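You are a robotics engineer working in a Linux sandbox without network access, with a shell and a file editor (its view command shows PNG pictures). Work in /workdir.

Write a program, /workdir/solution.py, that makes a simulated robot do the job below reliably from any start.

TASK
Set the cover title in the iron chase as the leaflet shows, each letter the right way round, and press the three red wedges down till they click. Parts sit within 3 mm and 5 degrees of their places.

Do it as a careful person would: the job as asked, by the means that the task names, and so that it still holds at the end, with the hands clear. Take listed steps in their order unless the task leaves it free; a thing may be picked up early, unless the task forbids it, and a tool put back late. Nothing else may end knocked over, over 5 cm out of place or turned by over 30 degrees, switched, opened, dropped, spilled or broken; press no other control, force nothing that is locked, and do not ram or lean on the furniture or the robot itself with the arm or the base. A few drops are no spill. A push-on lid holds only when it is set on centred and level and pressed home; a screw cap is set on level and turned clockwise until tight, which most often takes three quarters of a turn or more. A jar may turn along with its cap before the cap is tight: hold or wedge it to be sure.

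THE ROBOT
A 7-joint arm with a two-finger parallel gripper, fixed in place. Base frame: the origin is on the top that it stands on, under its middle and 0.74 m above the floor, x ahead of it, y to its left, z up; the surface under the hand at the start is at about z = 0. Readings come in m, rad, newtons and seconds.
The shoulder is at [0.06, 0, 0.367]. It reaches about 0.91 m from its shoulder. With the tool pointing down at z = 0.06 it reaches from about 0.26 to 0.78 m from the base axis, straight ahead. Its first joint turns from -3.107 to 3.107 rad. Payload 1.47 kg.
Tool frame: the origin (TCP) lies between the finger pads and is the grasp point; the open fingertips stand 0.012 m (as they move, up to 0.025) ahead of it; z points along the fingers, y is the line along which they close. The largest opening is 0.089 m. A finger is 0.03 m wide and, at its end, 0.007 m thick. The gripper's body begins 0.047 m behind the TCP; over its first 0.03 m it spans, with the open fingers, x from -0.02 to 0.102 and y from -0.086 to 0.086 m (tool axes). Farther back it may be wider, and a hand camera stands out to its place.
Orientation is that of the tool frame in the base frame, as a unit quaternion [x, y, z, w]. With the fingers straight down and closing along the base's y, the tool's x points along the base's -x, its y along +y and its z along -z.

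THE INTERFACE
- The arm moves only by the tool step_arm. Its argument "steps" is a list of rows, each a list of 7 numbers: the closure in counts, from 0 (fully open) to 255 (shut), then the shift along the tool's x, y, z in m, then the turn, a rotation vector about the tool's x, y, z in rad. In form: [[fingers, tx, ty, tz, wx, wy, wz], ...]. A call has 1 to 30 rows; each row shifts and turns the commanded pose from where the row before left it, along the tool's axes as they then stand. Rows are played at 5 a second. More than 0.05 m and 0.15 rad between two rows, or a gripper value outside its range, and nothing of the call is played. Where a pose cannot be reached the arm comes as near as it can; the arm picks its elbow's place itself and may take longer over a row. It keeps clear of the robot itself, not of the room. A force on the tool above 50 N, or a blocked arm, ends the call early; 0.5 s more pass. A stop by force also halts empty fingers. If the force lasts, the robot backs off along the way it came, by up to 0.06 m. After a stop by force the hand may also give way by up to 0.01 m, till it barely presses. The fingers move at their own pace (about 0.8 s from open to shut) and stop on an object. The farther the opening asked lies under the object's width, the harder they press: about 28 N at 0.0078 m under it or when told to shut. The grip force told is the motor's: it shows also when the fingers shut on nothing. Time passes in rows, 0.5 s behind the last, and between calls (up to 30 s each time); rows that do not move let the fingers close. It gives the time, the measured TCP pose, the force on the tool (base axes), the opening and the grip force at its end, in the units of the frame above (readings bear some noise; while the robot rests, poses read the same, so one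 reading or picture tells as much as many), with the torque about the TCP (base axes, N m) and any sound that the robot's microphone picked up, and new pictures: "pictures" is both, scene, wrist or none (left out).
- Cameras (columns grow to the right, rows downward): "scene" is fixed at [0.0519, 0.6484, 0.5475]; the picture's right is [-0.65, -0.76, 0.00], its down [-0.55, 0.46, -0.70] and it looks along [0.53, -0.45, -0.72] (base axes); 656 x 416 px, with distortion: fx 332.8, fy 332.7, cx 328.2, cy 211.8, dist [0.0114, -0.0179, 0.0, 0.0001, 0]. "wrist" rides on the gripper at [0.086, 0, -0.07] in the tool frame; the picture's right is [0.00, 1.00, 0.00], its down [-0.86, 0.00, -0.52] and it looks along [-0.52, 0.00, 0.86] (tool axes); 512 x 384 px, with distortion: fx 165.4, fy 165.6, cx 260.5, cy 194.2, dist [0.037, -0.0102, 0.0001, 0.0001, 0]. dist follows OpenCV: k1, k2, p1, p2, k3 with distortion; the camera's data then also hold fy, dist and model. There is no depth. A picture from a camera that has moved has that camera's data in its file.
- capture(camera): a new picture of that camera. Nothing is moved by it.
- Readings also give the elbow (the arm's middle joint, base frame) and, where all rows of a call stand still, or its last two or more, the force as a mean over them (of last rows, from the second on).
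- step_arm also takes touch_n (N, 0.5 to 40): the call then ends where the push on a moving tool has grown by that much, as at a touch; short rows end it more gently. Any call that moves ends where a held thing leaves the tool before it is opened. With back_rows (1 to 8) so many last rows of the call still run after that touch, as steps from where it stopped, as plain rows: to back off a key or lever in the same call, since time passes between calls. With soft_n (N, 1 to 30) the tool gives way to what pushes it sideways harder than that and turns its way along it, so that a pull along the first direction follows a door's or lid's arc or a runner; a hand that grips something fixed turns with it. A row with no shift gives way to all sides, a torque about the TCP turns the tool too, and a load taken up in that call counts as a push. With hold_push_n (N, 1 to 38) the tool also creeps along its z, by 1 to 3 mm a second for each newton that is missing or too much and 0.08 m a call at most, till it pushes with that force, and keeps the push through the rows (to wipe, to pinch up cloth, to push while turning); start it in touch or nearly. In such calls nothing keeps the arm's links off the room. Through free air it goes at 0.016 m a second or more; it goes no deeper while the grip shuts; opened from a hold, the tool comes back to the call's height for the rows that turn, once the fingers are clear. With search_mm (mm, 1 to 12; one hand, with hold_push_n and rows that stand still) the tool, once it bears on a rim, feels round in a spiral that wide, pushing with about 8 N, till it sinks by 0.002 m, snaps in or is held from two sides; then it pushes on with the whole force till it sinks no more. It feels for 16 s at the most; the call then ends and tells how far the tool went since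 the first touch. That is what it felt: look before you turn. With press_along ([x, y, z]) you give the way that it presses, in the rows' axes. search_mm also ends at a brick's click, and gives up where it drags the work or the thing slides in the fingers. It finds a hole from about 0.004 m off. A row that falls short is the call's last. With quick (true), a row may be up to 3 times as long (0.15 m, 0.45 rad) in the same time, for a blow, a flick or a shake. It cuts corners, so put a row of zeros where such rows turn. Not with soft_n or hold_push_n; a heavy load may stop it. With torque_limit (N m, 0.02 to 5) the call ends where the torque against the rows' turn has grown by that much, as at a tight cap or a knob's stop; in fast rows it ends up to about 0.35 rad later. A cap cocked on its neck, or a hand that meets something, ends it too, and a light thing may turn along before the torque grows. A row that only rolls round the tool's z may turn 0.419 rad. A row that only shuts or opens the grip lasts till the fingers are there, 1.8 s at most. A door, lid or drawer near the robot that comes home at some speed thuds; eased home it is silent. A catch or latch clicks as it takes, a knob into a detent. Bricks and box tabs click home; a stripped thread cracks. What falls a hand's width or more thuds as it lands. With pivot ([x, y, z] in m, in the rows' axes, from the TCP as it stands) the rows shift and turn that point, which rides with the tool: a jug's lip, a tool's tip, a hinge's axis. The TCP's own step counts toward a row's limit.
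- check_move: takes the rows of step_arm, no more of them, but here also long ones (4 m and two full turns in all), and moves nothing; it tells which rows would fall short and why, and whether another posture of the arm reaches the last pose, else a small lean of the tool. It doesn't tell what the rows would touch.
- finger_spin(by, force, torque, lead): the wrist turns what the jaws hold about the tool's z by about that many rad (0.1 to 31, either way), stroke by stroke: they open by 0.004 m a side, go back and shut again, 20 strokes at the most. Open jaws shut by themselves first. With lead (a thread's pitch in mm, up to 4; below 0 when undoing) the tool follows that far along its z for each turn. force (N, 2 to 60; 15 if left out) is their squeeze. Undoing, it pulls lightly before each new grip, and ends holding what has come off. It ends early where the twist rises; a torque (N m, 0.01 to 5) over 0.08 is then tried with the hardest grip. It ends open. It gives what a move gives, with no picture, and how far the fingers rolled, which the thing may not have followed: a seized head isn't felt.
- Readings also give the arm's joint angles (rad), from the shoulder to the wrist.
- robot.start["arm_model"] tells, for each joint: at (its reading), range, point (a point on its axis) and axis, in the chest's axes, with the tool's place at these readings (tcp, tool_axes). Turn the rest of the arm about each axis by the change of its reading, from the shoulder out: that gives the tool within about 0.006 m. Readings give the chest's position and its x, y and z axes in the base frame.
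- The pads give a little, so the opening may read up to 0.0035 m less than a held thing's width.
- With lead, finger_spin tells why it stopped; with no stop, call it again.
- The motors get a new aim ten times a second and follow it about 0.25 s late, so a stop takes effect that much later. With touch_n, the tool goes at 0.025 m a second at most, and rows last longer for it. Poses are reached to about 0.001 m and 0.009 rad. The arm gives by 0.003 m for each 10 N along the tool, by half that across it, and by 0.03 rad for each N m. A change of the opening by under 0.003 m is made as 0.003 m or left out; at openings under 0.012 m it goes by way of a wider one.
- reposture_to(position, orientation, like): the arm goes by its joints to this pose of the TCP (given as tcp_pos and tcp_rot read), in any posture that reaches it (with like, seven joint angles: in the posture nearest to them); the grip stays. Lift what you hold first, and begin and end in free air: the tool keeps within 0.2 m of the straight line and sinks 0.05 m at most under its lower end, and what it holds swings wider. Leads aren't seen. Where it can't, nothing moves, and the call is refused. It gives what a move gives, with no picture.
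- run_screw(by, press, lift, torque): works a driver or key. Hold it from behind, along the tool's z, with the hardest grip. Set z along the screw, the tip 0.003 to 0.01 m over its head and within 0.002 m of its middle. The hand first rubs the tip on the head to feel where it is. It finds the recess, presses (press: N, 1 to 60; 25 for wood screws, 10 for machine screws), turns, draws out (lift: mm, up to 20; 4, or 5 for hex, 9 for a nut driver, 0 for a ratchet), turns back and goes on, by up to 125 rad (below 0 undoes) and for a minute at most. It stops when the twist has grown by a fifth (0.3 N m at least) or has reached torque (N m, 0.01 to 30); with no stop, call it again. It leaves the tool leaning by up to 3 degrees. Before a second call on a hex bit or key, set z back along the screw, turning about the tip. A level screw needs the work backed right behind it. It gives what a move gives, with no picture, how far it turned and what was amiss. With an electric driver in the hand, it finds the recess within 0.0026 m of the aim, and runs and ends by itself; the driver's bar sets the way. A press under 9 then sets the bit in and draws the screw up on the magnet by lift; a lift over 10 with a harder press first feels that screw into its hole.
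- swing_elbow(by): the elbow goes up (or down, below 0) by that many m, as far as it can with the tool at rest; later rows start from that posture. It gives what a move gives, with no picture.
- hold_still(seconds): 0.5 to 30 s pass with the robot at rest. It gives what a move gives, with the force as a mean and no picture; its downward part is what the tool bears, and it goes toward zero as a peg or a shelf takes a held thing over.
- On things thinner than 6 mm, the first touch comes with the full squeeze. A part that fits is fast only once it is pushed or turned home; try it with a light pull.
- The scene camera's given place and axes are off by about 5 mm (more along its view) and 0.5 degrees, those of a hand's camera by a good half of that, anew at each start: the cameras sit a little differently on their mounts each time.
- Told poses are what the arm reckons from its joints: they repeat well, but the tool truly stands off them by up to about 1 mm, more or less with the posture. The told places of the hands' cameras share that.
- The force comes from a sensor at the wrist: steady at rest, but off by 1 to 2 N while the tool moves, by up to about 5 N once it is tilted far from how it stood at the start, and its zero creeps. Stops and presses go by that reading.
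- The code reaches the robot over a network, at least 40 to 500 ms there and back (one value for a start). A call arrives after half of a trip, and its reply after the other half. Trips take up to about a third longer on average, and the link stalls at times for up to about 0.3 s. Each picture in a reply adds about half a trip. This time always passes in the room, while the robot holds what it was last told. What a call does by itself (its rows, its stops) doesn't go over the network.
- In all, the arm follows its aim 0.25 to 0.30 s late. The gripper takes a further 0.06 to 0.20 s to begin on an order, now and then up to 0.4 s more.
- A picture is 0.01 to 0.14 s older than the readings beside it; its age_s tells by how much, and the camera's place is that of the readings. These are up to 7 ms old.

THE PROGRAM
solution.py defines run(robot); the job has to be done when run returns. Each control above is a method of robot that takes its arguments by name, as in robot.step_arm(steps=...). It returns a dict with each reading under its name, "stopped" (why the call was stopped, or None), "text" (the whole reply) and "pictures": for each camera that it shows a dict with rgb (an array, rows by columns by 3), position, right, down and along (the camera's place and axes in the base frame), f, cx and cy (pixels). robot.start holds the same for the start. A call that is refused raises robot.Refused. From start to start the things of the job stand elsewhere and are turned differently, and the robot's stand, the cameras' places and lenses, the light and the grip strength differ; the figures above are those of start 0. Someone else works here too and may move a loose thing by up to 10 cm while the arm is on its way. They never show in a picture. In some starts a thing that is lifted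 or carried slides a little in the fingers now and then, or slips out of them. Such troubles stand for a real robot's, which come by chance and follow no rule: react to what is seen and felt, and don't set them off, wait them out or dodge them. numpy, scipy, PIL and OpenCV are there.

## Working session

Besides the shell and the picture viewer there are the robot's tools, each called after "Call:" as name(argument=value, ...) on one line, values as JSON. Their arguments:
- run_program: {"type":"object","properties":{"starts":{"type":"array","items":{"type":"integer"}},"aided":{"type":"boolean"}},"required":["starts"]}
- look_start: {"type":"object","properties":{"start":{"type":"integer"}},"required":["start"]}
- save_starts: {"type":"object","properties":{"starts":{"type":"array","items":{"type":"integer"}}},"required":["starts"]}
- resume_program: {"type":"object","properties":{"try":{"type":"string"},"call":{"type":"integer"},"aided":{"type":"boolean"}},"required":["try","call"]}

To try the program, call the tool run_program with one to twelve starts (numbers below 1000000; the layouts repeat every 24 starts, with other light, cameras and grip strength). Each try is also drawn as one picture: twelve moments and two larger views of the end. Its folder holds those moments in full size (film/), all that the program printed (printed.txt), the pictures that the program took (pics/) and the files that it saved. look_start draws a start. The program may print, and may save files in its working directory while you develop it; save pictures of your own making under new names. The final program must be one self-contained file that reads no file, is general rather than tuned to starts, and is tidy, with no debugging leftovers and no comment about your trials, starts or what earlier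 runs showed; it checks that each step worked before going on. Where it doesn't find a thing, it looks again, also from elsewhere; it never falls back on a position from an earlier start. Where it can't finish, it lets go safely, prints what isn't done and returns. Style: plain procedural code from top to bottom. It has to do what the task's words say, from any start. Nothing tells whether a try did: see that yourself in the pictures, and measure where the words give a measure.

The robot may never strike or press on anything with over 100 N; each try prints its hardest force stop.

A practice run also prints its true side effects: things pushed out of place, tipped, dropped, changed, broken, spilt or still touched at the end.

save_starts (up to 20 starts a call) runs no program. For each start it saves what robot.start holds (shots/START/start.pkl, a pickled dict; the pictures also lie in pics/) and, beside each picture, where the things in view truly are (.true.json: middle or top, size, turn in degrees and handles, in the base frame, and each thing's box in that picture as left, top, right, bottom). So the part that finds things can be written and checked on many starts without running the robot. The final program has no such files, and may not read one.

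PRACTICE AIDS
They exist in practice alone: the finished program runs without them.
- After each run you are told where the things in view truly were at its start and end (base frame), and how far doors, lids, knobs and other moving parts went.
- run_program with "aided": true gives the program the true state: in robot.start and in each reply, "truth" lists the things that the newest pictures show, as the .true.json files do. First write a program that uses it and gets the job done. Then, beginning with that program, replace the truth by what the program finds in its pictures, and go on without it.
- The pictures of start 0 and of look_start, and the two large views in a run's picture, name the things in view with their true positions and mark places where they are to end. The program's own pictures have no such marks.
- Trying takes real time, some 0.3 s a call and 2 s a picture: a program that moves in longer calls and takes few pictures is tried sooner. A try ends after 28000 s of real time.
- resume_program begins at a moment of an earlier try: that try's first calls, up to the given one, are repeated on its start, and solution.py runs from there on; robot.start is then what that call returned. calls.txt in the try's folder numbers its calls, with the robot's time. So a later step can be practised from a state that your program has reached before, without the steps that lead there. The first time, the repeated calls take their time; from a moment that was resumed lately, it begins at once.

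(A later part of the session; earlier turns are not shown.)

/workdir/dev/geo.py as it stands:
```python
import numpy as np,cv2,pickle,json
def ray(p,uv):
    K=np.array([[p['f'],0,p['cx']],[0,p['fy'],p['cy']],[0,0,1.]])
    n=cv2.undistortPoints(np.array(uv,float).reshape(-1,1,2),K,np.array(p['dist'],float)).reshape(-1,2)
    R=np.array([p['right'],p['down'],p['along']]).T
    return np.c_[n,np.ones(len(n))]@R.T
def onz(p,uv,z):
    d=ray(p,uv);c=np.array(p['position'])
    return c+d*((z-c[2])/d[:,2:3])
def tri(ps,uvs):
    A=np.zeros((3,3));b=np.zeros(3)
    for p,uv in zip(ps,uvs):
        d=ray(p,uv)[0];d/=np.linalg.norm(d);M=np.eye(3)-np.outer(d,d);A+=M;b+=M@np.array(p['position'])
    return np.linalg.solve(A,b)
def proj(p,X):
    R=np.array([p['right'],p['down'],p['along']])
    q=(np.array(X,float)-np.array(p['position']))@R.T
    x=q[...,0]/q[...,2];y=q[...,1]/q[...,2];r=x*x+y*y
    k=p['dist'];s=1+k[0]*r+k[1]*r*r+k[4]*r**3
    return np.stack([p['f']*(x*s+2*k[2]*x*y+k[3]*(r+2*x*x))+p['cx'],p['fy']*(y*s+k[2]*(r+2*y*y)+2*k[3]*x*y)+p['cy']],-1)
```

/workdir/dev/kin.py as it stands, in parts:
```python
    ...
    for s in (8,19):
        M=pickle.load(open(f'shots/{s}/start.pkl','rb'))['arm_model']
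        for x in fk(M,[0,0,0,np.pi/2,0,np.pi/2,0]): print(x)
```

Call:
run_program(starts=[8])

```text
start 8: the program ran to its end; ended at 83 s after 36 calls; force stops 1, the hardest at 68 N; side effects: none; picture: runs/006_start8/film.png
truly, at the start (base frame, m): iron chase middle [0.3, 0.29, 0.014], turned -90.0 degrees; letter n block middle [0.176, 0.407, 0.018], turned -150.0 degrees; letter e block middle [0.293, 0.526, 0.018], turned 157.0 degrees; letter d block middle [0.409, 0.386, 0.018], turned -102.0 degrees; letter r block middle [0.352, 0.636, 0.018], turned -82.0 degrees; letter a block middle [0.467, 0.598, 0.018], turned 120.0 degrees; letter g block middle [0.158, 0.591, 0.018], turned 173.0 degrees; flower block middle [0.398, 0.221, 0.018], turned -176.0 degrees; letter y block middle [0.339, 0.457, 0.018], turned -121.0 degrees; letter r block middle [0.261, 0.419, 0.018], turned 177.0 degrees; letter a block middle [0.161, 0.485, 0.018], turned 144.0 degrees; letter i block middle [0.388, 0.483, 0.018], turned 14.0 degrees; letter d block middle [0.239, 0.603, 0.018], turned -28.0 degrees; flower block middle [0.358, 0.148, 0.018], turned 108.0 degrees; long bar middle [0.452, 0.097, 0.015], turned 73.0 degrees; long bar middle [0.3, 0.061, 0.015], turned 101.0 degrees
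truly, at the end (base frame, m): iron chase middle [0.313, 0.289, 0.014], turned -85.0 degrees; letter n block middle [0.176, 0.407, 0.018], turned -150.0 degrees; letter e block middle [0.293, 0.526, 0.018], turned 157.0 degrees; letter d block middle [0.41, 0.386, 0.018], turned -101.0 degrees; letter r block middle [0.352, 0.636, 0.018], turned -82.0 degrees; letter a block middle [0.467, 0.598, 0.018], turned 120.0 degrees; letter g block middle [0.158, 0.591, 0.018], turned 173.0 degrees; flower block middle [0.414, 0.223, 0.018], turned -175.0 degrees; letter y block middle [0.339, 0.457, 0.018], turned -121.0 degrees; letter r block middle [0.261, 0.419, 0.018], turned 177.0 degrees; letter a block middle [0.161, 0.485, 0.018], turned 144.0 degrees; letter i block middle [0.388, 0.483, 0.018], turned 14.0 degrees; letter d block middle [0.239, 0.603, 0.018], turned -28.0 degrees; flower block middle [0.358, 0.148, 0.018], turned 108.0 degrees; long bar middle [0.452, 0.097, 0.015], turned 73.0 degrees; long bar middle [0.3, 0.061, 0.015], turned 101.0 degrees
2898 0.2434 0.0331] err [-1.7  0.2 -0.4] [ 0.013  -0.0087  1.3754] q [-0.564, 0.981, 1.094, 2.548, -1.585, 0.817, -3.063] o 0.0 [0.1, -0.3, -0.1]  []
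66.0 [0.2903 0.242  0.0333] err [-1.8 -1.2 -0.2] [ 0.013  -0.0087  1.3754] q [-0.557, 0.962, 1.086, 2.55, -1.578, 0.798, -3.065] o 0.0 [0.0, -0.3, 0.1]  []
67.4 [0.2903 0.2421 0.0333] err [-2.4 -1.1 -0.2] [ 0.013  -0.0087  1.3754] q [-0.545, 0.942, 1.075, 2.55, -1.569, 0.778, -3.065] o 0.0 [-0.1, -0.4, 0.2]  []
68.8 [0.29   0.2413 0.0332] err [-3.3 -1.9 -0.3] [ 0.013  -0.0087  1.3754] q [-0.548, 0.941, 1.075, 2.552, -1.571, 0.777, -3.065] o 0.0 [0.2, -0.3, 0.2]  []
70.3 [0.29   0.2414 0.0332] err [-3.9 -1.8 -0.3] [ 0.013  -0.0087  1.3754] q [-0.548, 0.942, 1.075, 2.552, -1.571, 0.777, -3.065] o 0.0 [-0.3, -0.5, 0.2]  []
71.3 [0.29   0.2414 0.0332] err [-40.  -48.6  -2.8] [ 0.013  -0.0087  1.3754] q [-0.548, 0.942, 1.075, 2.552, -1.571, 0.777, -3.065] o 0.0 [-0.1, -0.5, 0.0]  ['out of reach, approached as far as the arm can: row 1 (row 1: joint 7 at its end (1 is at the shoulder); short by 0.03 m and 0.0 rad)']
72.7 [0.2842 0.2695 0.0673] err [-15.8 -20.5  -2.7] [ 0.013  -0.0087  1.3738] q [-0.597, 1.058, 1.267, 2.538, -1.503, 0.972, -3.067] o 0.0 [-0.2, -0.2, -0.1]  []
75.1 [0.49   0.3101 0.0993] err [ 190.  -189.9   -0.7] [ 0.0041 -0.0182  1.3812] q [-0.403, 1.134, 1.21, 1.911, -1.241, 1.096, -2.754] o 0.0 [-0.2, 0.0, 0.0]  []
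77.1 [0.49   0.3097 0.099 ] err [ 190.  -190.3   -1. ] [ 0.0013 -0.0153  1.3774] q [-0.382, 1.086, 1.168, 1.916, -1.199, 1.051, -2.169] o 0.0 [-0.3, -0.2, 0.1]  []
78.7 [0.4902 0.3101 0.0991] err [ 190.2 -189.9   -0.9] [-0.0061 -0.0132  1.3776] q [-0.356, 1.04, 1.126, 1.918, -1.15, 1.011, -1.785] o 0.0 [-0.2, -0.3, 0.0]  []
81.8 [0.4913 0.3081 0.0993] err [ 191.3 -191.9   -0.7] [ 0.0161 -0.0114  1.5217] q [-0.494, 1.48, 1.457, 1.901, -1.527, 1.417, -3.061] o 0.0 [-0.2, -0.4, -0.1]  ['out of reach, approached as far as the arm can: row 11 (row 11: joint 7 at its end (1 is at the shoulder); short by 0.002 m and 0.14 rad)']
time_s: 83.0
tcp_pos: [0.4914, 0.3082, 0.0995]
tcp_rot: [-0.613, 0.79, 0.003, 0.009]
contact_force: [-0.3, -0.2, 0.1]
wrist_torque: [0.04, -0.04, -0.01]
opening: 0.0
grip_force: 22.9
joint angles: [-0.492, 1.48, 1.457, 1.901, -1.527, 1.417, -3.06]
elbow: [0.3419, -0.0919, 0.3881]
out of reach, approached as far as the arm can: row 1
chest position: [0.0002, 0.0, 0.367]
chest axes: [[1.0, 0.0, 0.0], [0.0, 1.0, 0.0], [0.0, 0.0, 1.0]]
stops so far: 1, the hardest at 68 N
```

```bash
cd /workdir; head -40 runs/006_start8/printed.txt | cut -c1-260
```

```text
2.3 [0.3399 0.3506 0.1996] err [-0.1  0.6 -0.4] [-0.0008  0.0018  0.0006] q [0.649, 0.126, 0.248, 2.295, -0.045, 0.728, -3.061] o 0.0888 [0.2, -0.2, -0.1]  []
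5.4 [0.3394 0.2642 0.1708] err [-0.6 64.2 20.8] [0.0009 0.0018 0.5604] q [-0.73, 1.606, 1.731, 2.419, -1.475, 1.703, -3.058] o 0.0888 [0.0, 0.0, -0.1]  ['out of reach, approached as far as the arm can: row 6 (row 6: joint 7 at its end (1 is at the shoulder); s
7.8 [0.3397 0.2623 0.1704] err [ 14.2 295.3  70.4] [ 0.0028 -0.0018  1.9327] q [-0.717, 1.716, 1.759, 2.421, -1.525, 1.803, -3.065] o 0.0 [0.0, -0.1, 0.0]  ['out of reach, approached as far as the arm can: row 1 (row 1: joint 7 at its end (1 is at the shoulder
9.1 [0.3409 0.2613 0.1303] err [ 15.4 294.3  70.3] [0.0009 0.0074 1.961 ] q [-0.757, 1.428, 1.567, 2.438, -1.485, 1.463, -3.058] o 0.0 [0.2, 0.2, 0.0]  []
15.9 [0.3403 0.2621 0.1111] err [ 14.8 295.1  71.1] [-0.001   0.0046  1.9553] q [-0.747, 1.459, 1.517, 2.436, -1.543, 1.456, -3.053] o 0.0 [-0.2, -0.1, 0.1]  []
17.2 [0.3397 0.2616 0.141 ] err [ 14.2 294.6  71. ] [0.0013 0.0051 1.9553] q [-0.759, 1.482, 1.613, 2.438, -1.484, 1.531, -3.058] o 0.078 [-0.2, -0.4, -0.2]  []
18.7 [0.3393 0.2943 0.0927] err [ 43.8 340.3  70.7] [-0.0061  0.006   1.9553] q [-0.62, 1.517, 1.477, 2.351, -1.599, 1.473, -3.005] o 0.0888 [0.2, -0.1, -0.1]  []
20.8 [0.3404 0.2616 0.1306] err [ 14.9 294.6  70.6] [0.0013 0.0051 1.9553] q [-0.757, 1.487, 1.583, 2.44, -1.513, 1.517, -3.054] o 0.0296 [0.0, -0.2, -0.1]  []
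22.0 [0.3397 0.2621 0.1155] err [ 14.2 295.1  71. ] [0.0013 0.0051 1.9553] q [-0.752, 1.492, 1.538, 2.44, -1.55, 1.492, -3.049] o 0.0296 [0.0, -0.3, -0.1]  []
24.1 [0.3405 0.2618 0.1155] err [ 15.  294.8  71. ] [0.0013 0.0051 1.9553] q [-0.754, 1.492, 1.538, 2.44, -1.55, 1.491, -3.053] o 0.0068 [0.0, -0.1, 0.0]  []
25.6 [0.34   0.2612 0.1614] err [ 14.5 294.2  71.4] [0.006  0.0061 1.9553] q [-0.759, 1.497, 1.677, 2.435, -1.449, 1.585, -3.056] o 0.0068 [0.2, -0.1, -0.3]  []
26.8 [0.3414 0.2618 0.161 ] err [90.9 -8.  71. ] [0.     0.0088 3.1076] q [-0.745, 1.585, 1.696, 2.428, -1.491, 1.665, -3.061] o 0.0068 [-0.2, -0.4, 0.0]  ['out of reach, approached as far as the arm can: row 1 (row 1: joint 7 at its end (1 is at the shoulder)
28.2 [0.3418 0.2613 0.1332] err [91.3 -8.5 71.2] [-0.0022  0.0066  3.1076] q [-0.754, 1.621, 1.623, 2.436, -1.571, 1.646, -3.065] o 0.0068 [0.0, 0.0, 0.2]  []
35.0 [0.3416 0.2616 0.1103] err [91.1 -8.2 70.3] [-0.0022  0.0066  3.1076] q [-0.752, 1.513, 1.527, 2.436, -1.573, 1.501, -3.061] o 0.0068 [0.0, -0.3, -0.2]  []
37.1 [0.3415 0.2615 0.1103] err [91.  -8.3 70.3] [-0.0022  0.0066  3.1076] q [-0.752, 1.513, 1.527, 2.436, -1.573, 1.501, -3.061] o 0.03 [0.1, -0.1, 0.1]  []
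38.4 [0.3413 0.2618 0.1406] err [90.8 -8.  70.6] [-0.0022  0.0066  3.1076] q [-0.75, 1.616, 1.642, 2.435, -1.55, 1.655, -3.061] o 0.03 [0.2, -0.3, -0.1]  []
40.1 [0.3415 0.2618 0.1323] err [91.  -8.  70.3] [-0.0022  0.0066  3.1076] q [-0.752, 1.618, 1.62, 2.436, -1.569, 1.641, -3.063] o 0.0 [0.1, 0.0, -0.1]  []
46.8 [0.3414 0.2618 0.1099] err [90.9 -8.  69.9] [-0.0022  0.0066  3.1076] q [-0.752, 1.511, 1.525, 2.435, -1.573, 1.497, -3.063] o 0.0 [0.1, -0.4, 0.0]  []
time_s: 50.6
tcp_pos: [0.3417, 0.2617, 0.0328]
tcp_rot: [0.719, -0.695, 0.002, -0.002]
contact_force: [-1.3, -2.8, 7.2]
mean force: [-0.06, -0.59, 1.39]
wrist_torque: [0.05, 0.08, 0.01]
opening: 0.0
grip_force: 22.0
joint angles: [-0.712, 1.541, 1.304, 2.393, -1.752, 1.37, -3.051]
elbow: [0.3148, -0.1531, 0.3621]
joints allow a turn about the tool's z of: [6.109, 0.0]
chest position: [0.0002, 0.0, 0.367]
chest axes: [[1.0, 0.0, 0.0001], [0.0, 1.0, 0.0001], [-0.0001, -0.0001, 1.0]]
52.2 [0.3407 0.2616 0.0313] err [ 90.2  -8.2 -38.7] [-0.0065  0.0109  3.0666] q [-0.616, 1.269, 1.204, 2.386, -1.628, 1.108, -3.06] o 0.0892 [-1.1, -0.1, 1.3]  ['out of reach, approached as far as the arm can: row 1 (row 1: joint 7 at its end (1 is at the shou
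55.9 [0.2953 0.2379 0.0331] err [ -4.7 -52.1 -36.9] [ 0.0062 -0.0031  3.0775] q [-0.724, 1.288, 1.22, 2.548, -1.705, 1.141, -1.403] o 0.0 [4.4, -0.4, 7.8]  []
57.2 [0.2862 0.2408 0.0333] err [-53.8 -49.2  -2.7] [ 0.0277 -0.0031  3.0815] q [-0.707, 1.274, 1.216, 2.569, -1.724, 1.133, -1.354] o 0.0 [-0.2, -2.6, 4.0] stopped in row 3: the force on the tool  []
59.5 [0.2903 0.2432 0.0335] err [-69.7 -46.8  -2.5] [ 0.0296 -0.0148  2.9411] q [-0.705, 1.274, 1.215, 2.559, -1.724, 1.122, -1.504] o 0.0 [0.1, 0.0, 0.4] stopped in row 7: the force on the tool  []
63.0 [0.2896 0.2435 0.0331] err [-1.3  0.3 -0.4] [ 0.013  -0.0087  1.3738] q [-0.562, 0.979, 1.094, 2.548, -1.585, 0.817, -3.063] o 0.0 [-0.2, -0.3, 0.0]  ['out of reach, approached as far as the arm can: row 13 (row 13: joint 7 at its end (1 is at the shoulde
64.5 [0.2898 0.2434 0.0331] err [-1.7  0.2 -0.4] [ 0.013  -0.0087  1.3754] q [-0.564, 0.981, 1.094, 2.548, -1.585, 0.817, -3.063] o 0.0 [0.1, -0.3, -0.1]  []
66.0 [0.2903 0.242  0.0333] err [-1.8 -1.2 -0.2] [ 0.013  -0.0087  1.3754] q [-0.557, 0.962, 1.086, 2.55, -1.578, 0.798, -3.065] o 0.0 [0.0, -0.3, 0.1]  []
67.4 [0.2903 0.2421 0.0333] err [-2.4 -1.1 -0.2] [ 0.013  -0.0087  1.3754] q [-0.545, 0.942, 1.075, 2.55, -1.569, 0.778, -3.065] o 0.0 [-0.1, -0.4, 0.2]  []
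68.8 [0.29   0.2413 0.0332] err [-3.3 -1.9 -0.3] [ 0.013  -0.0087  1.3754] q [-0.548, 0.941, 1.075, 2.552, -1.571, 0.777, -3.065] o 0.0 [0.2, -0.3, 0.2]  []
```

```bash
cd /workdir
cat > dev/exp_lib.py <<'E'
import numpy as np, pickle, cv2
from scipy.spatial.transform import Rotation as Rot
np.set_printoptions(precision=4,suppress=True,linewidth=160)
def rot(w): return Rot.from_rotvec(w).as_matrix()
def wrap(a): return (a+np.pi)%(2*np.pi)-np.pi
def pose(r): return np.array(r['tcp_pos']),Rot.from_quat(r['tcp_rot']).as_matrix()
def down(yaw): return rot([0,0,yaw])@np.diag([1.,-1,-1])
def counts(o): return float(np.clip(255*(1-o/0.089),0,255))
def azim(p): return np.arctan2(p[1],p[0]-0.06)
def split(R):
    a=np.cross([0,0,-1.],R[:,2]);s=np.linalg.norm(a)
    lean=a*np.arctan2(s,-R[2,2])/max(s,1e-9)
    x=rot(-lean)@R[:,0]
    return lean,np.arctan2(x[1],x[0])
def rows_to(S,p1,R1,g,step=0.045,turn=0.13):
    p0,R0=S['p'],S['R'];l0,h0=split(R0);l1,h1=split(R1)
    q7=S['r']['joint angles'][6]
    h0=azim(p0)-(q7+wrap(azim(p0)-h0-q7));h1=azim(p1)-wrap(azim(p1)-h1)
    n=int(max(1,np.ceil(np.linalg.norm(p1-p0)/step),np.ceil((abs(h1-h0)+np.linalg.norm(l1-l0))/turn)))
    out=[];R=R0
    for i in range(1,n+1):
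        Rn=rot(l0+(l1-l0)*i/n)@down(h0+(h1-h0)*i/n)
        out.append([g,*(R.T@(p1-p0)/n),*Rot.from_matrix(R.T@Rn).as_rotvec()]);R=Rn
    return [[float(x) for x in r] for r in out]
def go(robot,S,p,R,o=0.089,pictures='none',step=0.045,dwell=1,**kw):
    p=np.array(p,float);g=counts(o)
    rows=rows_to(S,p,R,g,step)+[[g,0,0,0,0,0,0]]*dwell
    while rows:
        r=S['r']=robot.step_arm(steps=rows[:30],pictures=pictures if len(rows)<=30 else 'none',**kw);rows=rows[30:]
        if r['stopped']: break
        if 'out of reach' in r['text']: print(r['text']);raise SystemExit
    pm,Rm=pose(r)
    S['log'].append(' '.join(map(str,(r['time_s'],pm,'err',((pm-p)*1000).round(1),Rot.from_matrix(R.T@Rm).as_rotvec().round(3),'q37',r['joint angles'][2],r['joint angles'][6],'o',r['opening'],r['contact_force'],(r['stopped'] or '')[:20],[l for l in r['text'].split('\n') if 'ound' in l or 'click' in l]))))
    S['p'],S['R']=(pm,R) if r['stopped'] else (p,R)
    if pictures!='none': S['L'].append(r)
    return r
def begin(robot):
    p,R=pose(robot.start);return {'r':robot.start,'p':p,'R':R,'L':[],'log':[]}
def end(S):
    pickle.dump(S['L'],open('L.pkl','wb'));open('log.txt','w').write('\n'.join(S['log']))
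E
cat dev/exp_lib.py > solution.py; cat >> solution.py <<'E'
def run(robot):
    S=begin(robot)
    try: body(robot,S)
    finally: end(S)
def body(robot,S):
    R=down(0.41)
    go(robot,S,[0.3255,-0.033,0.1],R,0)
    go(robot,S,[0.3255,-0.033,0.06],R,0)
    go(robot,S,[0.3255,-0.033,0.04],R,0,step=0.0007,touch_n=2.5)
    h=S['p'][2]
    go(robot,S,[0.3255,-0.033,0.07],R,0.089)
    go(robot,S,[0.3255-0.03,-0.033-0.013,0.045],R,0.089,pictures='wrist')
    go(robot,S,[0.3255,-0.033,0.06],R,0.03)
    go(robot,S,[0.3255,-0.033,h-0.005],R,0.03)
    go(robot,S,[0.3255,-0.033,h-0.005],R,0.008,dwell=3,pictures='wrist')
    go(robot,S,[0.3255,-0.033,0.09],R,0.008,pictures='wrist')
    R=down(np.pi/2)
    xy=[0.3-0.0495,0.29-0.0202]
    go(robot,S,[*xy,0.09],R,0.008,pictures='wrist')
    go(robot,S,[*xy,0.062],R,0.008,pictures='wrist')
    go(robot,S,[*xy,0.040],R,0.008,step=0.0008,touch_n=3,pictures='wrist')
    go(robot,S,S['p'],R,0.03,dwell=3)
    go(robot,S,[*xy,0.07],R,0.03,pictures='wrist')
    go(robot,S,[*xy,0.062],R,0,dwell=3)
    go(robot,S,[*xy,0.040],R,0,step=0.0008,touch_n=3)
    r=robot.step_arm(steps=[[255,0,0,0,0,0,0]]*15,hold_push_n=30);S['log'].append(r['text'])
    S['p'],S['R']=pose(r)
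    go(robot,S,[*xy,0.07],R,0,pictures='wrist')
    R=down(0)
    go(robot,S,[0.3,0.29,0.07],R,0,pictures='wrist')
    go(robot,S,[0.33,0.29,0.05],R,0)
    go(robot,S,[0.335,0.29,0.036],R,0)
    go(robot,S,[0.355,0.29,0.036],R,0,step=0.0007,touch_n=3)
    for k in range(6):
        go(robot,S,S['p']+[0.0006,0,0],R,0,dwell=2)
    go(robot,S,[0.33,0.29,0.036],R,0)
    go(robot,S,[0.3,0.29,0.07],R,0,pictures='wrist')
    for a in (-0.8,-1.2,-1.5,-1.7,0):
        go(robot,S,[0.3,0.5,0.1],down(a),0)
    S['log'].append(robot.swing_elbow(by=0.3)['text'])
E
```

```text
(no output)
```

Call:
run_program(starts=[8])

```text
start 8: the program ran to its end; ended at 74 s after 36 calls; force stops 0; side effects: none; picture: runs/007_start8/film.png
truly, at the start (base frame, m): iron chase middle [0.3, 0.29, 0.014], turned -90.0 degrees; letter n block middle [0.176, 0.407, 0.018], turned -150.0 degrees; letter e block middle [0.293, 0.526, 0.018], turned 157.0 degrees; letter d block middle [0.409, 0.386, 0.018], turned -102.0 degrees; letter r block middle [0.352, 0.636, 0.018], turned -82.0 degrees; letter a block middle [0.467, 0.598, 0.018], turned 120.0 degrees; letter g block middle [0.158, 0.591, 0.018], turned 173.0 degrees; flower block middle [0.398, 0.221, 0.018], turned -176.0 degrees; letter y block middle [0.339, 0.457, 0.018], turned -121.0 degrees; letter r block middle [0.261, 0.419, 0.018], turned 177.0 degrees; letter a block middle [0.161, 0.485, 0.018], turned 144.0 degrees; letter i block middle [0.388, 0.483, 0.018], turned 14.0 degrees; letter d block middle [0.239, 0.603, 0.018], turned -28.0 degrees; flower block middle [0.358, 0.148, 0.018], turned 108.0 degrees; long bar middle [0.452, 0.097, 0.015], turned 73.0 degrees; long bar middle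 [0.3, 0.061, 0.015], turned 101.0 degrees
truly, at the end (base frame, m): iron chase middle [0.304, 0.292, 0.014], turned -90.0 degrees; letter n block middle [0.176, 0.407, 0.018], turned -150.0 degrees; letter e block middle [0.293, 0.526, 0.018], turned 157.0 degrees; letter d block middle [0.409, 0.386, 0.018], turned -102.0 degrees; letter r block middle [0.352, 0.636, 0.018], turned -82.0 degrees; letter a block middle [0.467, 0.598, 0.018], turned 120.0 degrees; letter g block middle [0.158, 0.591, 0.018], turned 173.0 degrees; flower block middle [0.398, 0.221, 0.018], turned -176.0 degrees; letter y block middle [0.339, 0.457, 0.018], turned -121.0 degrees; letter r block middle [0.261, 0.419, 0.018], turned 177.0 degrees; letter a block middle [0.161, 0.485, 0.018], turned 144.0 degrees; letter i block middle [0.388, 0.483, 0.018], turned 14.0 degrees; letter d block middle [0.239, 0.603, 0.018], turned -28.0 degrees; flower block middle [0.358, 0.148, 0.018], turned 108.0 degrees; long bar middle [0.3, 0.061, 0.015], turned 101.0 degrees; thin strip middle [0.374, -0.132, 0.015], turned -2.0 degrees
```

```bash
cd /workdir; cat runs/007_start8/log.txt
```

```text
5.1 [ 0.3261 -0.0327  0.0989] err [ 0.6  0.3 -1.1] [ 0.     0.    -0.001] q37 -0.218 -0.503 o 0.0 [-0.2, 0.4, -0.3]  []
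6.4 [ 0.326  -0.0321  0.059 ] err [ 0.5  0.9 -1. ] [-0.002 -0.002 -0.003] q37 -0.058 -0.71 o 0.0 [0.2, -0.4, 0.0]  []
10.4 [ 0.3262 -0.0322  0.0501] err [ 0.7  0.8 10.1] [-0.002 -0.002 -0.003] q37 0.0 -0.724 o 0.0 [-0.1, 0.0, 0.4] stopped in row 16: t []
11.6 [ 0.3256 -0.0338  0.07  ] err [ 0.1 -0.8  0. ] [ 0.    -0.002 -0.003] q37 -0.147 -0.679 o 0.0864 [-0.2, -0.5, 0.2]  []
12.8 [ 0.2958 -0.0468  0.0447] err [ 0.3 -0.8 -0.3] [ 0.     0.    -0.003] q37 0.122 -0.84 o 0.0888 [0.2, -0.2, 0.0]  []
14.2 [ 0.3256 -0.0335  0.0601] err [ 0.1 -0.5  0.1] [ 0.002  0.    -0.001] q37 -0.075 -0.773 o 0.0296 [-0.1, -0.1, -0.2]  []
15.4 [ 0.3253 -0.0333  0.045 ] err [-0.2 -0.3 -0.1] [ 0.002 -0.002 -0.001] q37 0.038 -0.812 o 0.0296 [-0.2, 0.1, 0.0]  []
17.4 [ 0.3252 -0.0333  0.0451] err [-0.3 -0.3  0. ] [ 0.002  0.    -0.001] q37 0.04 -0.812 o 0.018 [0.0, 0.2, 0.4]  []
18.9 [ 0.3254 -0.0337  0.0899] err [-0.1 -0.7 -0.1] [ 0.002  0.    -0.001] q37 -0.37 -0.553 o 0.018 [0.1, -0.1, -0.3]  []
21.9 [0.2495 0.27   0.0898] err [-1.   0.2 -0.2] [-0.    -0.003 -0.   ] q37 0.168 -0.536 o 0.018 [0.1, -0.1, -0.3]  []
23.3 [0.2497 0.2696 0.062 ] err [-0.8 -0.2  0. ] [-0.    -0.003  0.003] q37 0.059 -0.52 o 0.018 [0.2, -0.3, 0.1]  []
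27.8 [0.2504 0.2689 0.0496] err [-0.1 -0.9  9.6] [-0.001 -0.004  0.003] q37 0.037 -0.508 o 0.018 [0.9, -0.9, 0.1] stopped in row 18: t []
30.0 [0.2494 0.269  0.0493] err [-1.   0.1 -0.3] [-0.001 -0.004  0.003] q37 0.037 -0.506 o 0.03 [0.2, -0.1, 0.1]  []
31.2 [0.2499 0.2702 0.0699] err [-0.6  0.4 -0.1] [-0.001 -0.004  0.003] q37 0.077 -0.524 o 0.03 [0.2, -0.2, -0.2]  []
33.0 [0.2497 0.2701 0.0622] err [-0.8  0.3  0.2] [-0.001 -0.004  0.003] q37 0.063 -0.513 o 0.0 [-0.2, 0.1, 0.1]  []
36.2 [0.25   0.2707 0.0544] err [-0.5  0.9 14.4] [-0.001 -0.004  0.003] q37 0.049 -0.504 o 0.0 [-0.1, -0.2, 0.3] stopped in row 12: t []
time_s: 40.1
tcp_pos: [0.2503, 0.2707, 0.0529]
tcp_rot: [0.708, 0.706, -0.001, 0.002]
contact_force: [-5.4, -7.9, 29.5]
mean force: [-5.1, -7.5, 27.97]
wrist_torque: [-0.11, 0.14, -0.01]
opening: 0.0
grip_force: 21.8
joint angles: [0.88, 0.305, 0.047, 2.716, -0.145, 0.126, -0.501]
elbow: [0.1462, 0.108, 0.631]
joints allow a turn about the tool's z of: [4.538, -3.316]
chest position: [0.0001, -0.0001, 0.367]
chest axes: [[1.0, 0.0, 0.0002], [0.0, 1.0, 0.0003], [-0.0002, -0.0003, 1.0]]
heard: snap
41.4 [0.25   0.2696 0.0593] err [ -0.5  -0.2 -10.7] [-0.003  0.003 -0.007] q37 0.065 -0.517 o 0.0 [0.4, -0.1, -0.1]  []
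45.1 [0.2996 0.2896 0.0598] err [ -0.4  -0.4 -10.2] [ 0.008  0.    -0.006] q37 -0.176 0.641 o 0.0 [0.1, -0.3, 0.1]  []
46.5 [0.3293 0.2894 0.0391] err [ -0.7  -0.6 -10.9] [ 0.006 -0.002 -0.006] q37 -0.136 0.559 o 0.0 [0.1, -0.3, -0.2]  []
47.8 [0.3317 0.2903 0.0331] err [-3.3  0.3 -2.9] [ 0.006 -0.002 -0.008] q37 -0.127 0.552 o 0.0 [-9.9, -5.0, 21.9]  []
49.5 [0.3321 0.2902 0.0332] err [-22.9   0.2  -2.8] [ 0.004 -0.002 -0.008] q37 -0.129 0.553 o 0.0 [0.5, -0.6, 1.1] stopped in row 5: th []
50.9 [0.3319 0.2903 0.0332] err [-0.8  0.1  0. ] [ 0.006 -0.004 -0.008] q37 -0.127 0.552 o 0.0 [0.0, -0.5, 0.5]  []
52.3 [0.3328 0.2899 0.033 ] err [-0.5 -0.3 -0.2] [ 0.006 -0.004 -0.008] q37 -0.127 0.55 o 0.0 [-0.1, -0.5, 0.0]  []
53.8 [0.3343 0.2905 0.0332] err [0.4 0.3 0. ] [ 0.006 -0.004 -0.008] q37 -0.129 0.548 o 0.0 [0.0, -0.5, 0.3]  []
55.3 [0.3343 0.2905 0.0332] err [-0.2  0.3  0. ] [ 0.006 -0.004 -0.008] q37 -0.129 0.548 o 0.0 [0.1, -0.5, 0.2]  []
56.8 [0.3352 0.2901 0.0331] err [ 0.1 -0.1 -0.1] [ 0.006 -0.004 -0.008] q37 -0.129 0.546 o 0.0 [0.2, -0.4, 0.2]  []
58.2 [0.3351 0.2901 0.0331] err [-0.6 -0.1 -0.1] [ 0.006 -0.004 -0.008] q37 -0.129 0.546 o 0.0 [0.2, -0.2, 0.2]  []
59.5 [0.3297 0.2901 0.0358] err [-0.3  0.1 -0.2] [ 0.006 -0.004 -0.008] q37 -0.133 0.559 o 0.0 [0.0, -0.6, 0.2]  []
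61.0 [0.2993 0.2891 0.0698] err [-0.7 -0.9 -0.2] [ 0.006 -0.004 -0.008] q37 -0.204 0.661 o 0.0 [0.1, -0.1, 0.1]  []
63.6 [0.298  0.4999 0.1014] err [-2.  -0.1  1.4] [-0.002 -0.006 -0.005] q37 -0.346 1.689 o 0.0 [0.1, -0.2, 0.2]  []
65.5 [0.298  0.4995 0.1011] err [-2.  -0.5  1.1] [-0.001 -0.004 -0.006] q37 -0.445 2.026 o 0.0 [-0.3, -0.1, 0.1]  []
67.1 [0.2985 0.499  0.1011] err [-1.5 -1.   1.1] [-0.001 -0.007 -0.006] q37 -0.497 2.29 o 0.0 [-0.2, -0.4, 0.0]  []
68.7 [0.2981 0.4991 0.101 ] err [-1.9 -0.9  1. ] [-0.002 -0.007 -0.009] q37 -0.531 2.466 o 0.0 [0.2, -0.3, 0.0]  []
72.6 [0.2987 0.4987 0.1009] err [-1.3 -1.3  0.9] [ 0.004 -0.002 -0.008] q37 -0.183 0.991 o 0.0 [0.1, -0.2, 0.0]  []
time_s: 73.8
tcp_pos: [0.2987, 0.4988, 0.1008]
tcp_rot: [1.0, 0.004, -0.001, -0.002]
contact_force: [-0.2, -0.4, 0.1]
wrist_torque: [0.04, -0.03, 0.0]
opening: 0.0
grip_force: 22.4
joint angles: [1.297, 0.62, -0.183, 1.894, 0.183, 0.642, 0.991]
elbow: [0.127, 0.202, 0.5759]
out of reach, approached as far as the arm can: row 1
chest position: [0.0002, 0.0, 0.367]
chest axes: [[1.0, 0.0, 0.0], [0.0, 1.0, 0.0], [0.0, 0.0, 1.0]]
```

```bash
cd /workdir
cat > dev/show.py <<'E'
import sys;sys.path.insert(0,'/workdir/dev')
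from geo import *
def br(im,g=0.65):
    im=im[:,:,::-1].astype(float);return (np.clip(im/np.percentile(im,99.5),0,1)**g*255).astype(np.uint8)
def grid(I,n,f='tmp/a.png'):
    h=max(i.shape[0] for i in I);w=max(i.shape[1] for i in I)
    I=[cv2.copyMakeBorder(i,0,h-i.shape[0],0,w-i.shape[1],0) for i in I]
    while len(I)%n: I.append(np.zeros_like(I[0]))
    cv2.imwrite(f,np.vstack([np.hstack(I[i:i+n]) for i in range(0,len(I),n)]))
E
python3 - <<'E'
import sys;sys.path.insert(0,'dev')
from show import *
L=pickle.load(open('runs/007_start8/L.pkl','rb'))
I=[cv2.resize(br(r['pictures']['wrist']['rgb'])[100:300,160:360],(400,400),interpolation=cv2.INTER_CUBIC) for r in L]
grid(I[:8],4)
E
```

```text
(no output)
```

View /workdir/tmp/a.png

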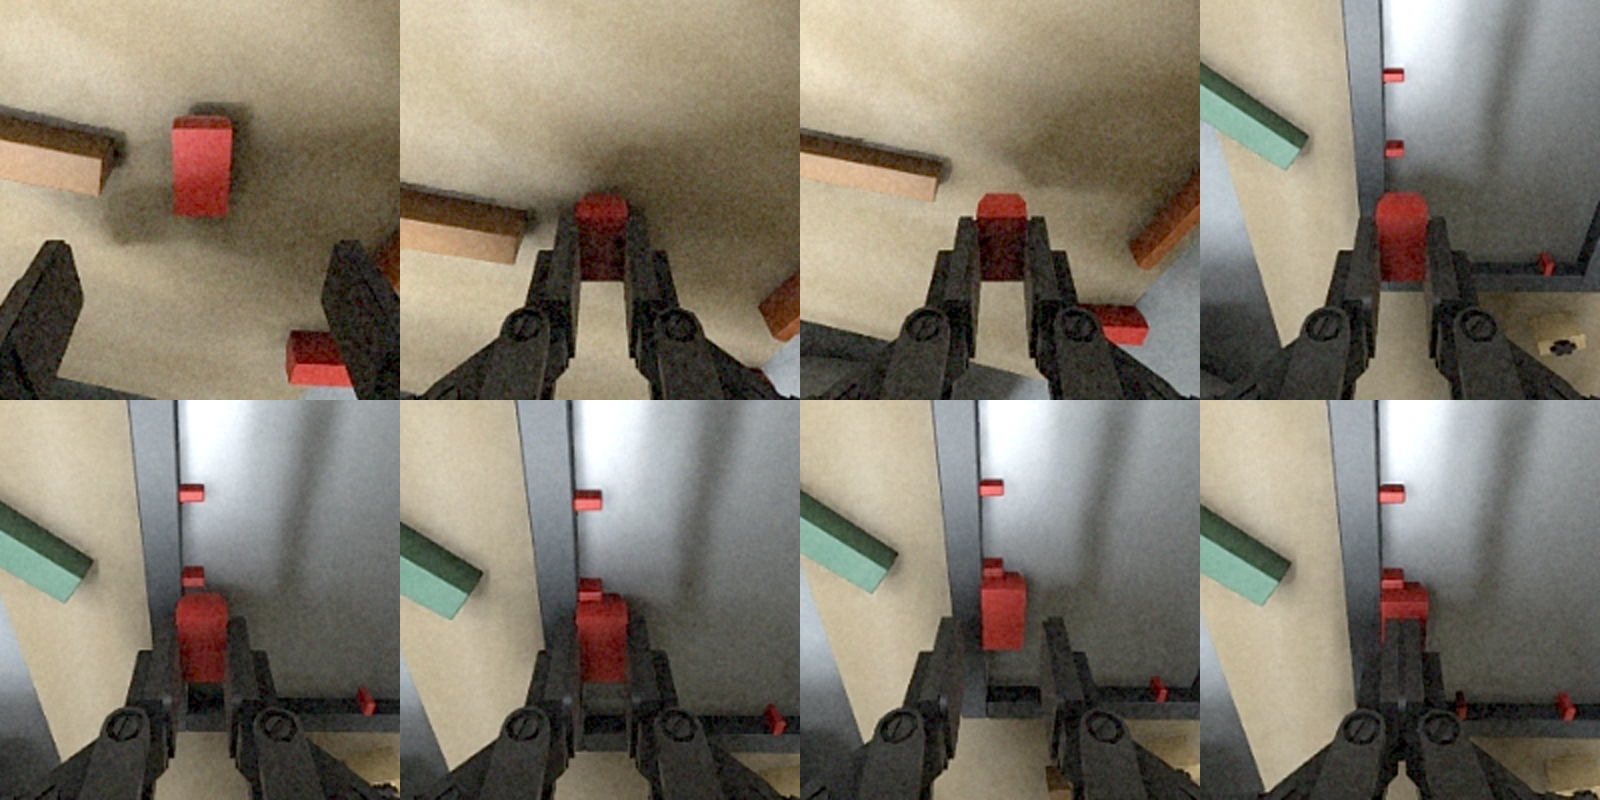

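```bash
cd /workdir; python3 - <<'E'
import sys;sys.path.insert(0,'dev')
from show import *
I=[]
for s in range(24):
    d=pickle.load(open(f'shots/{s}/start.pkl','rb'));p=d['pictures']['scene']
    xs=np.arange(1.1,-0.3,-0.006);ys=np.arange(1.0,-0.8,-0.006)
    X,Y=np.meshgrid(xs,ys,indexing='ij');P=np.stack([X,Y,0*X+0.006],-1)
    uv=proj(p,P).astype(np.float32);dep=(P-p['position'])@p['along']
    n=np.linalg.norm(P-p['position'],axis=-1)
    im=cv2.remap(br(p['rgb']),uv[...,0],uv[...,1],cv2.INTER_LINEAR);im[dep<0.55*n]=0
    px=lambda q:(int((1.0-q[1])/0.006),int((1.1-q[0])/0.006))
    cv2.circle(im,px((0.06,0)),3,(0,0,255),-1);cv2.circle(im,px((0.06,0)),120,(0,0,255),1)
    cv2.circle(im,px(d['tcp_pos']),3,(0,255,0),-1)
    cv2.circle(im,px(p['position']-p['along']*p['position'][2]/p['along'][2]),3,(255,0,0),-1)
    cv2.putText(im,str(s),(5,20),0,0.7,(0,255,255),2)
    I.append(im)
grid(I,5)
E
```

```text
(no output)
```

View /workdir/tmp/a.png

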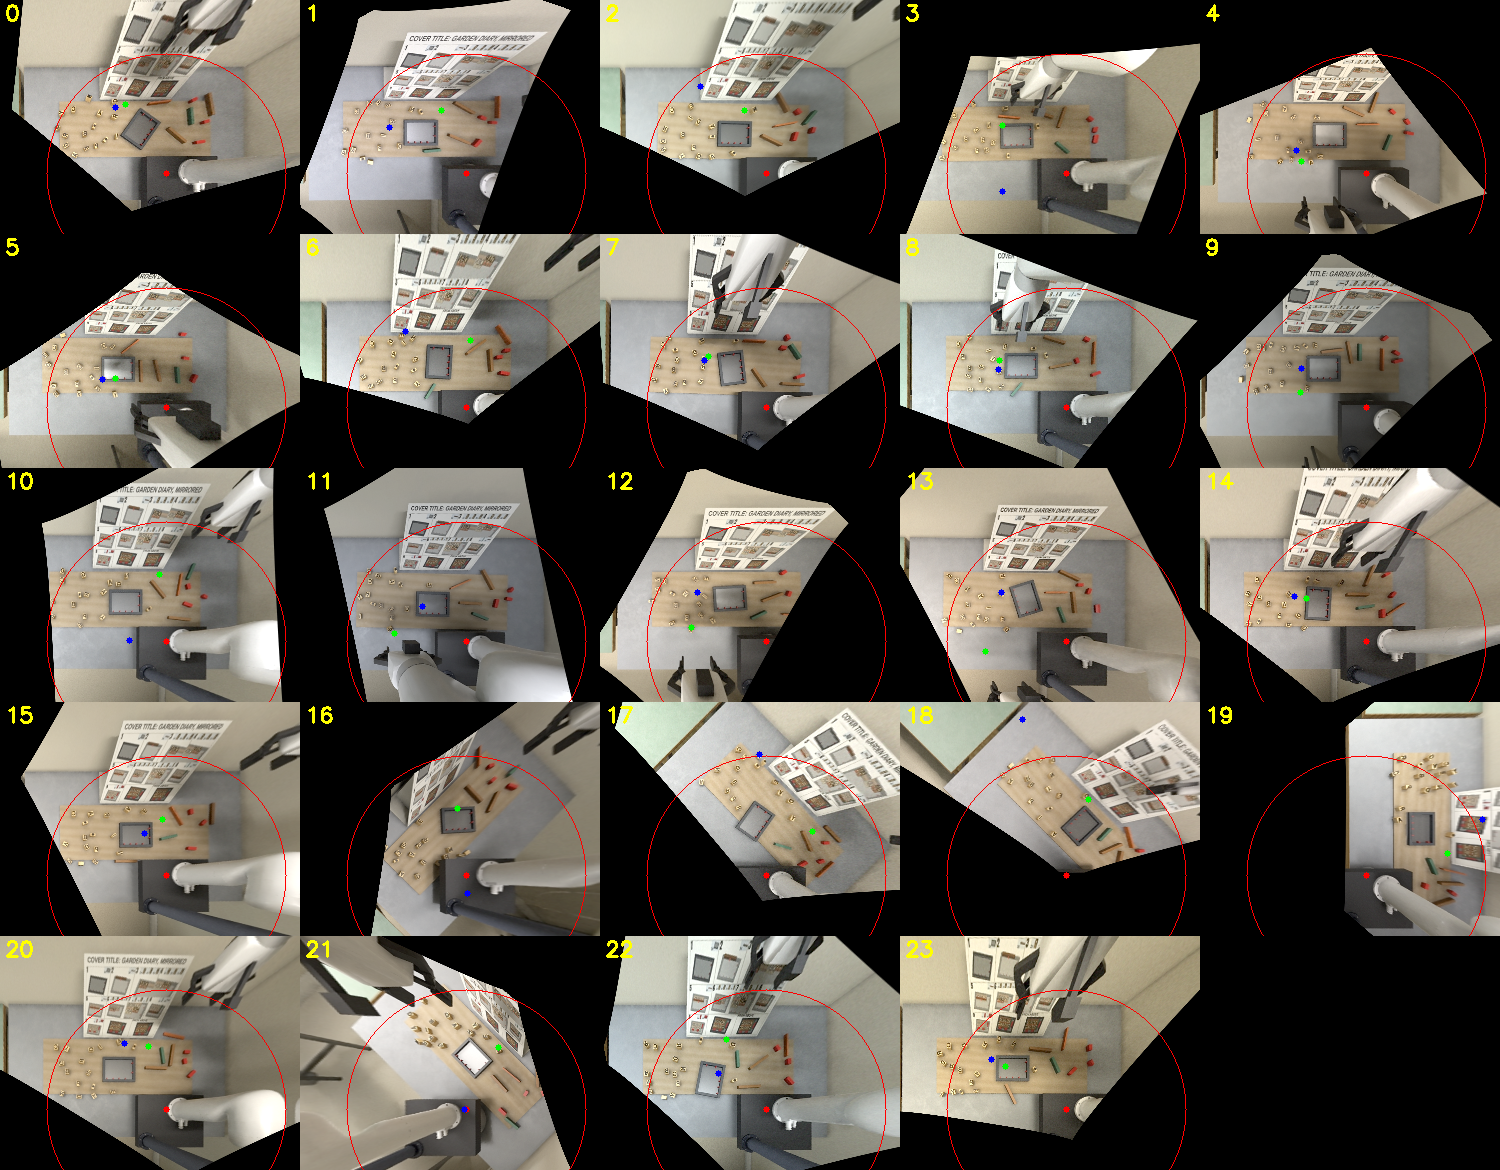

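```bash
cd /workdir; python3 - <<'E'
import sys;sys.path.insert(0,'dev')
from show import *
from scipy.spatial.transform import Rotation as Rot
L=pickle.load(open('runs/007_start8/L.pkl','rb'))
L2=pickle.load(open('runs/005_start8/L.pkl','rb'))
I=[]
for r in (L[2],L2[3],L2[5]):
    p=r['pictures']['wrist'];R=Rot.from_quat(r['tcp_rot']).as_matrix()
    ys=np.arange(-0.02,0.1,0.00025);zs=np.arange(-0.07,0.035,0.00025)
    Y,Z=np.meshgrid(ys,zs);P=np.stack([0*Y+0.013,Y,Z],-1)@R.T+r['tcp_pos']
    uv=proj(p,P).astype(np.float32);im=cv2.remap(br(p['rgb'],0.45),uv[...,0],uv[...,1],cv2.INTER_CUBIC)
    for k in range(-2,10): cv2.line(im,(80+k*40,0),(80+k*40,500),(0,255,0) if k==0 else (0,128,0),1)
    for k in range(-7,4): cv2.line(im,(0,280+k*40),(500,280+k*40),(0,255,0) if k==0 else (0,128,0),1)
    I.append(im);print(r['opening'])
grid(I,3)
E
cat > dev/mat.py <<'E'
import sys;sys.path.insert(0,'dev')
from show import *
import time
def find_mat(pics):
    res=0.005;xs=np.arange(-0.5,1.1,res);ys=np.arange(-1.0,1.1,res)
    X,Y=np.meshgrid(xs,ys);P=np.stack([X,Y,0*X+0.004],-1)
    gx=gy=0
    for p in pics:
        im=cv2.GaussianBlur(p['rgb'].astype(np.float32),(0,0),1.0)+6
        w=np.log(im[...,0]/im[...,2])
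        uv=proj(p,P).astype(np.float32);d=P-p['position']
        ok=(d@p['along']>0.45*np.linalg.norm(d,axis=-1))
        w=cv2.remap(w,uv[...,0],uv[...,1],cv2.INTER_LINEAR,borderValue=np.nan);w[~ok]=np.nan
        gx=gx+np.nan_to_num(np.roll(w,-2,1)-np.roll(w,2,1));gy=gy+np.nan_to_num(np.roll(w,-2,0)-np.roll(w,2,0))
    best=(-1,)
    for a in np.radians(np.arange(0,180,1.5)):
        u=np.array([np.cos(a),np.sin(a)]);v=np.array([-u[1],u[0]]);sc=0
        for n,t,hn,ht in ((u,v,0.45,0.16),(v,u,0.16,0.45)):
            g=np.clip(gx*n[0]+gy*n[1],-0.4,0.4).astype(np.float32)
            k=np.zeros((201,201),np.float32)
            for s in (1,-1):
                q=np.round((s*hn*n+np.outer(np.arange(-ht,ht,res),t))/res).astype(int)+100
                k[q[:,1],q[:,0]]=-s
            sc=sc+cv2.filter2D(g,-1,k,borderType=cv2.BORDER_CONSTANT)
        i=np.unravel_index(sc.argmax(),sc.shape)
        if sc[i]>best[0]: best=(sc[i],X[i],Y[i],a)
    return best
if __name__=='__main__':
  I=[]
  for s in range(24):
    d=pickle.load(open(f'shots/{s}/start.pkl','rb'));p=d['pictures']['scene'];t=time.time()
    b=find_mat([p]);print(s,np.round(b[:3],3),np.degrees(b[3]).round(1),round(time.time()-t,1))
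    c=np.array(b[1:3]);u=np.array([np.cos(b[3]),np.sin(b[3])]);v=np.array([-u[1],u[0]])
    if v@(c-[0.06,0])<0:u,v=-u,-v
    im=br(p['rgb']).copy()
    W=lambda a,b,z:[*(c+a*u+b*v),z]
    for poly in ([W(-.45,-.16,.004),W(.45,-.16,.004),W(.45,.16,.004),W(-.45,.16,.004)],[W(-.21,.18,0),W(.21,.18,0),W(.21,.33,.26),W(-.21,.33,.26)]):
        cv2.polylines(im,[np.round(proj(p,poly)).astype(np.int32)],True,(0,255,0),1)
    I.append(cv2.resize(im,None,fx=0.6,fy=0.6,interpolation=cv2.INTER_AREA))
  grid(I,4,'tmp/b.png')
E
python3 dev/mat.py
```

```text
0.018
0.0888
0.054
0 [114.914   0.33    0.19 ] 90.0 1.4
1 [113.113   0.33    0.3  ] 90.0 1.3
2 [142.467   0.32    0.2  ] 90.0 1.3
3 [144.966   0.305   0.31 ] 91.5 1.3
4 [113.434   0.315   0.23 ] 90.0 1.3
5 [140.054   0.315   0.295] 90.0 1.4
6 [151.218   0.33    0.19 ] 90.0 1.4
7 [141.875   0.31    0.25 ] 90.0 1.3
8 [161.959   0.33    0.275] 90.0 1.4
9 [115.105   0.32    0.27 ] 90.0 1.3
10 [137.924   0.315   0.25 ] 90.0 1.3
11 [144.04    0.305   0.21 ] 88.5 1.3
12 [143.333   0.315   0.245] 90.0 1.2
13 [153.333   0.31    0.3  ] 88.5 1.2
14 [162.823   0.315   0.295] 90.0 1.2
15 [119.466   0.32    0.195] 90.0 1.2
16 [1.43244e+02 3.80000e-01 8.50000e-02] 135.0 1.3
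17 [ 1.12891e+02  4.15000e-01 -3.00000e-02] 45.0 1.2
18 [ 1.13326e+02  4.10000e-01 -1.50000e-02] 45.0 1.3
19 [85.879  0.345 -0.325] 0.0 1.3
20 [146.088   0.32    0.295] 88.5 1.4
21 [ 1.15393e+02  3.80000e-01 -5.50000e-02] 43.5 1.3
22 [150.593   0.32    0.29 ] 90.0 1.3
23 [142.946   0.325   0.33 ] 90.0 1.3
```

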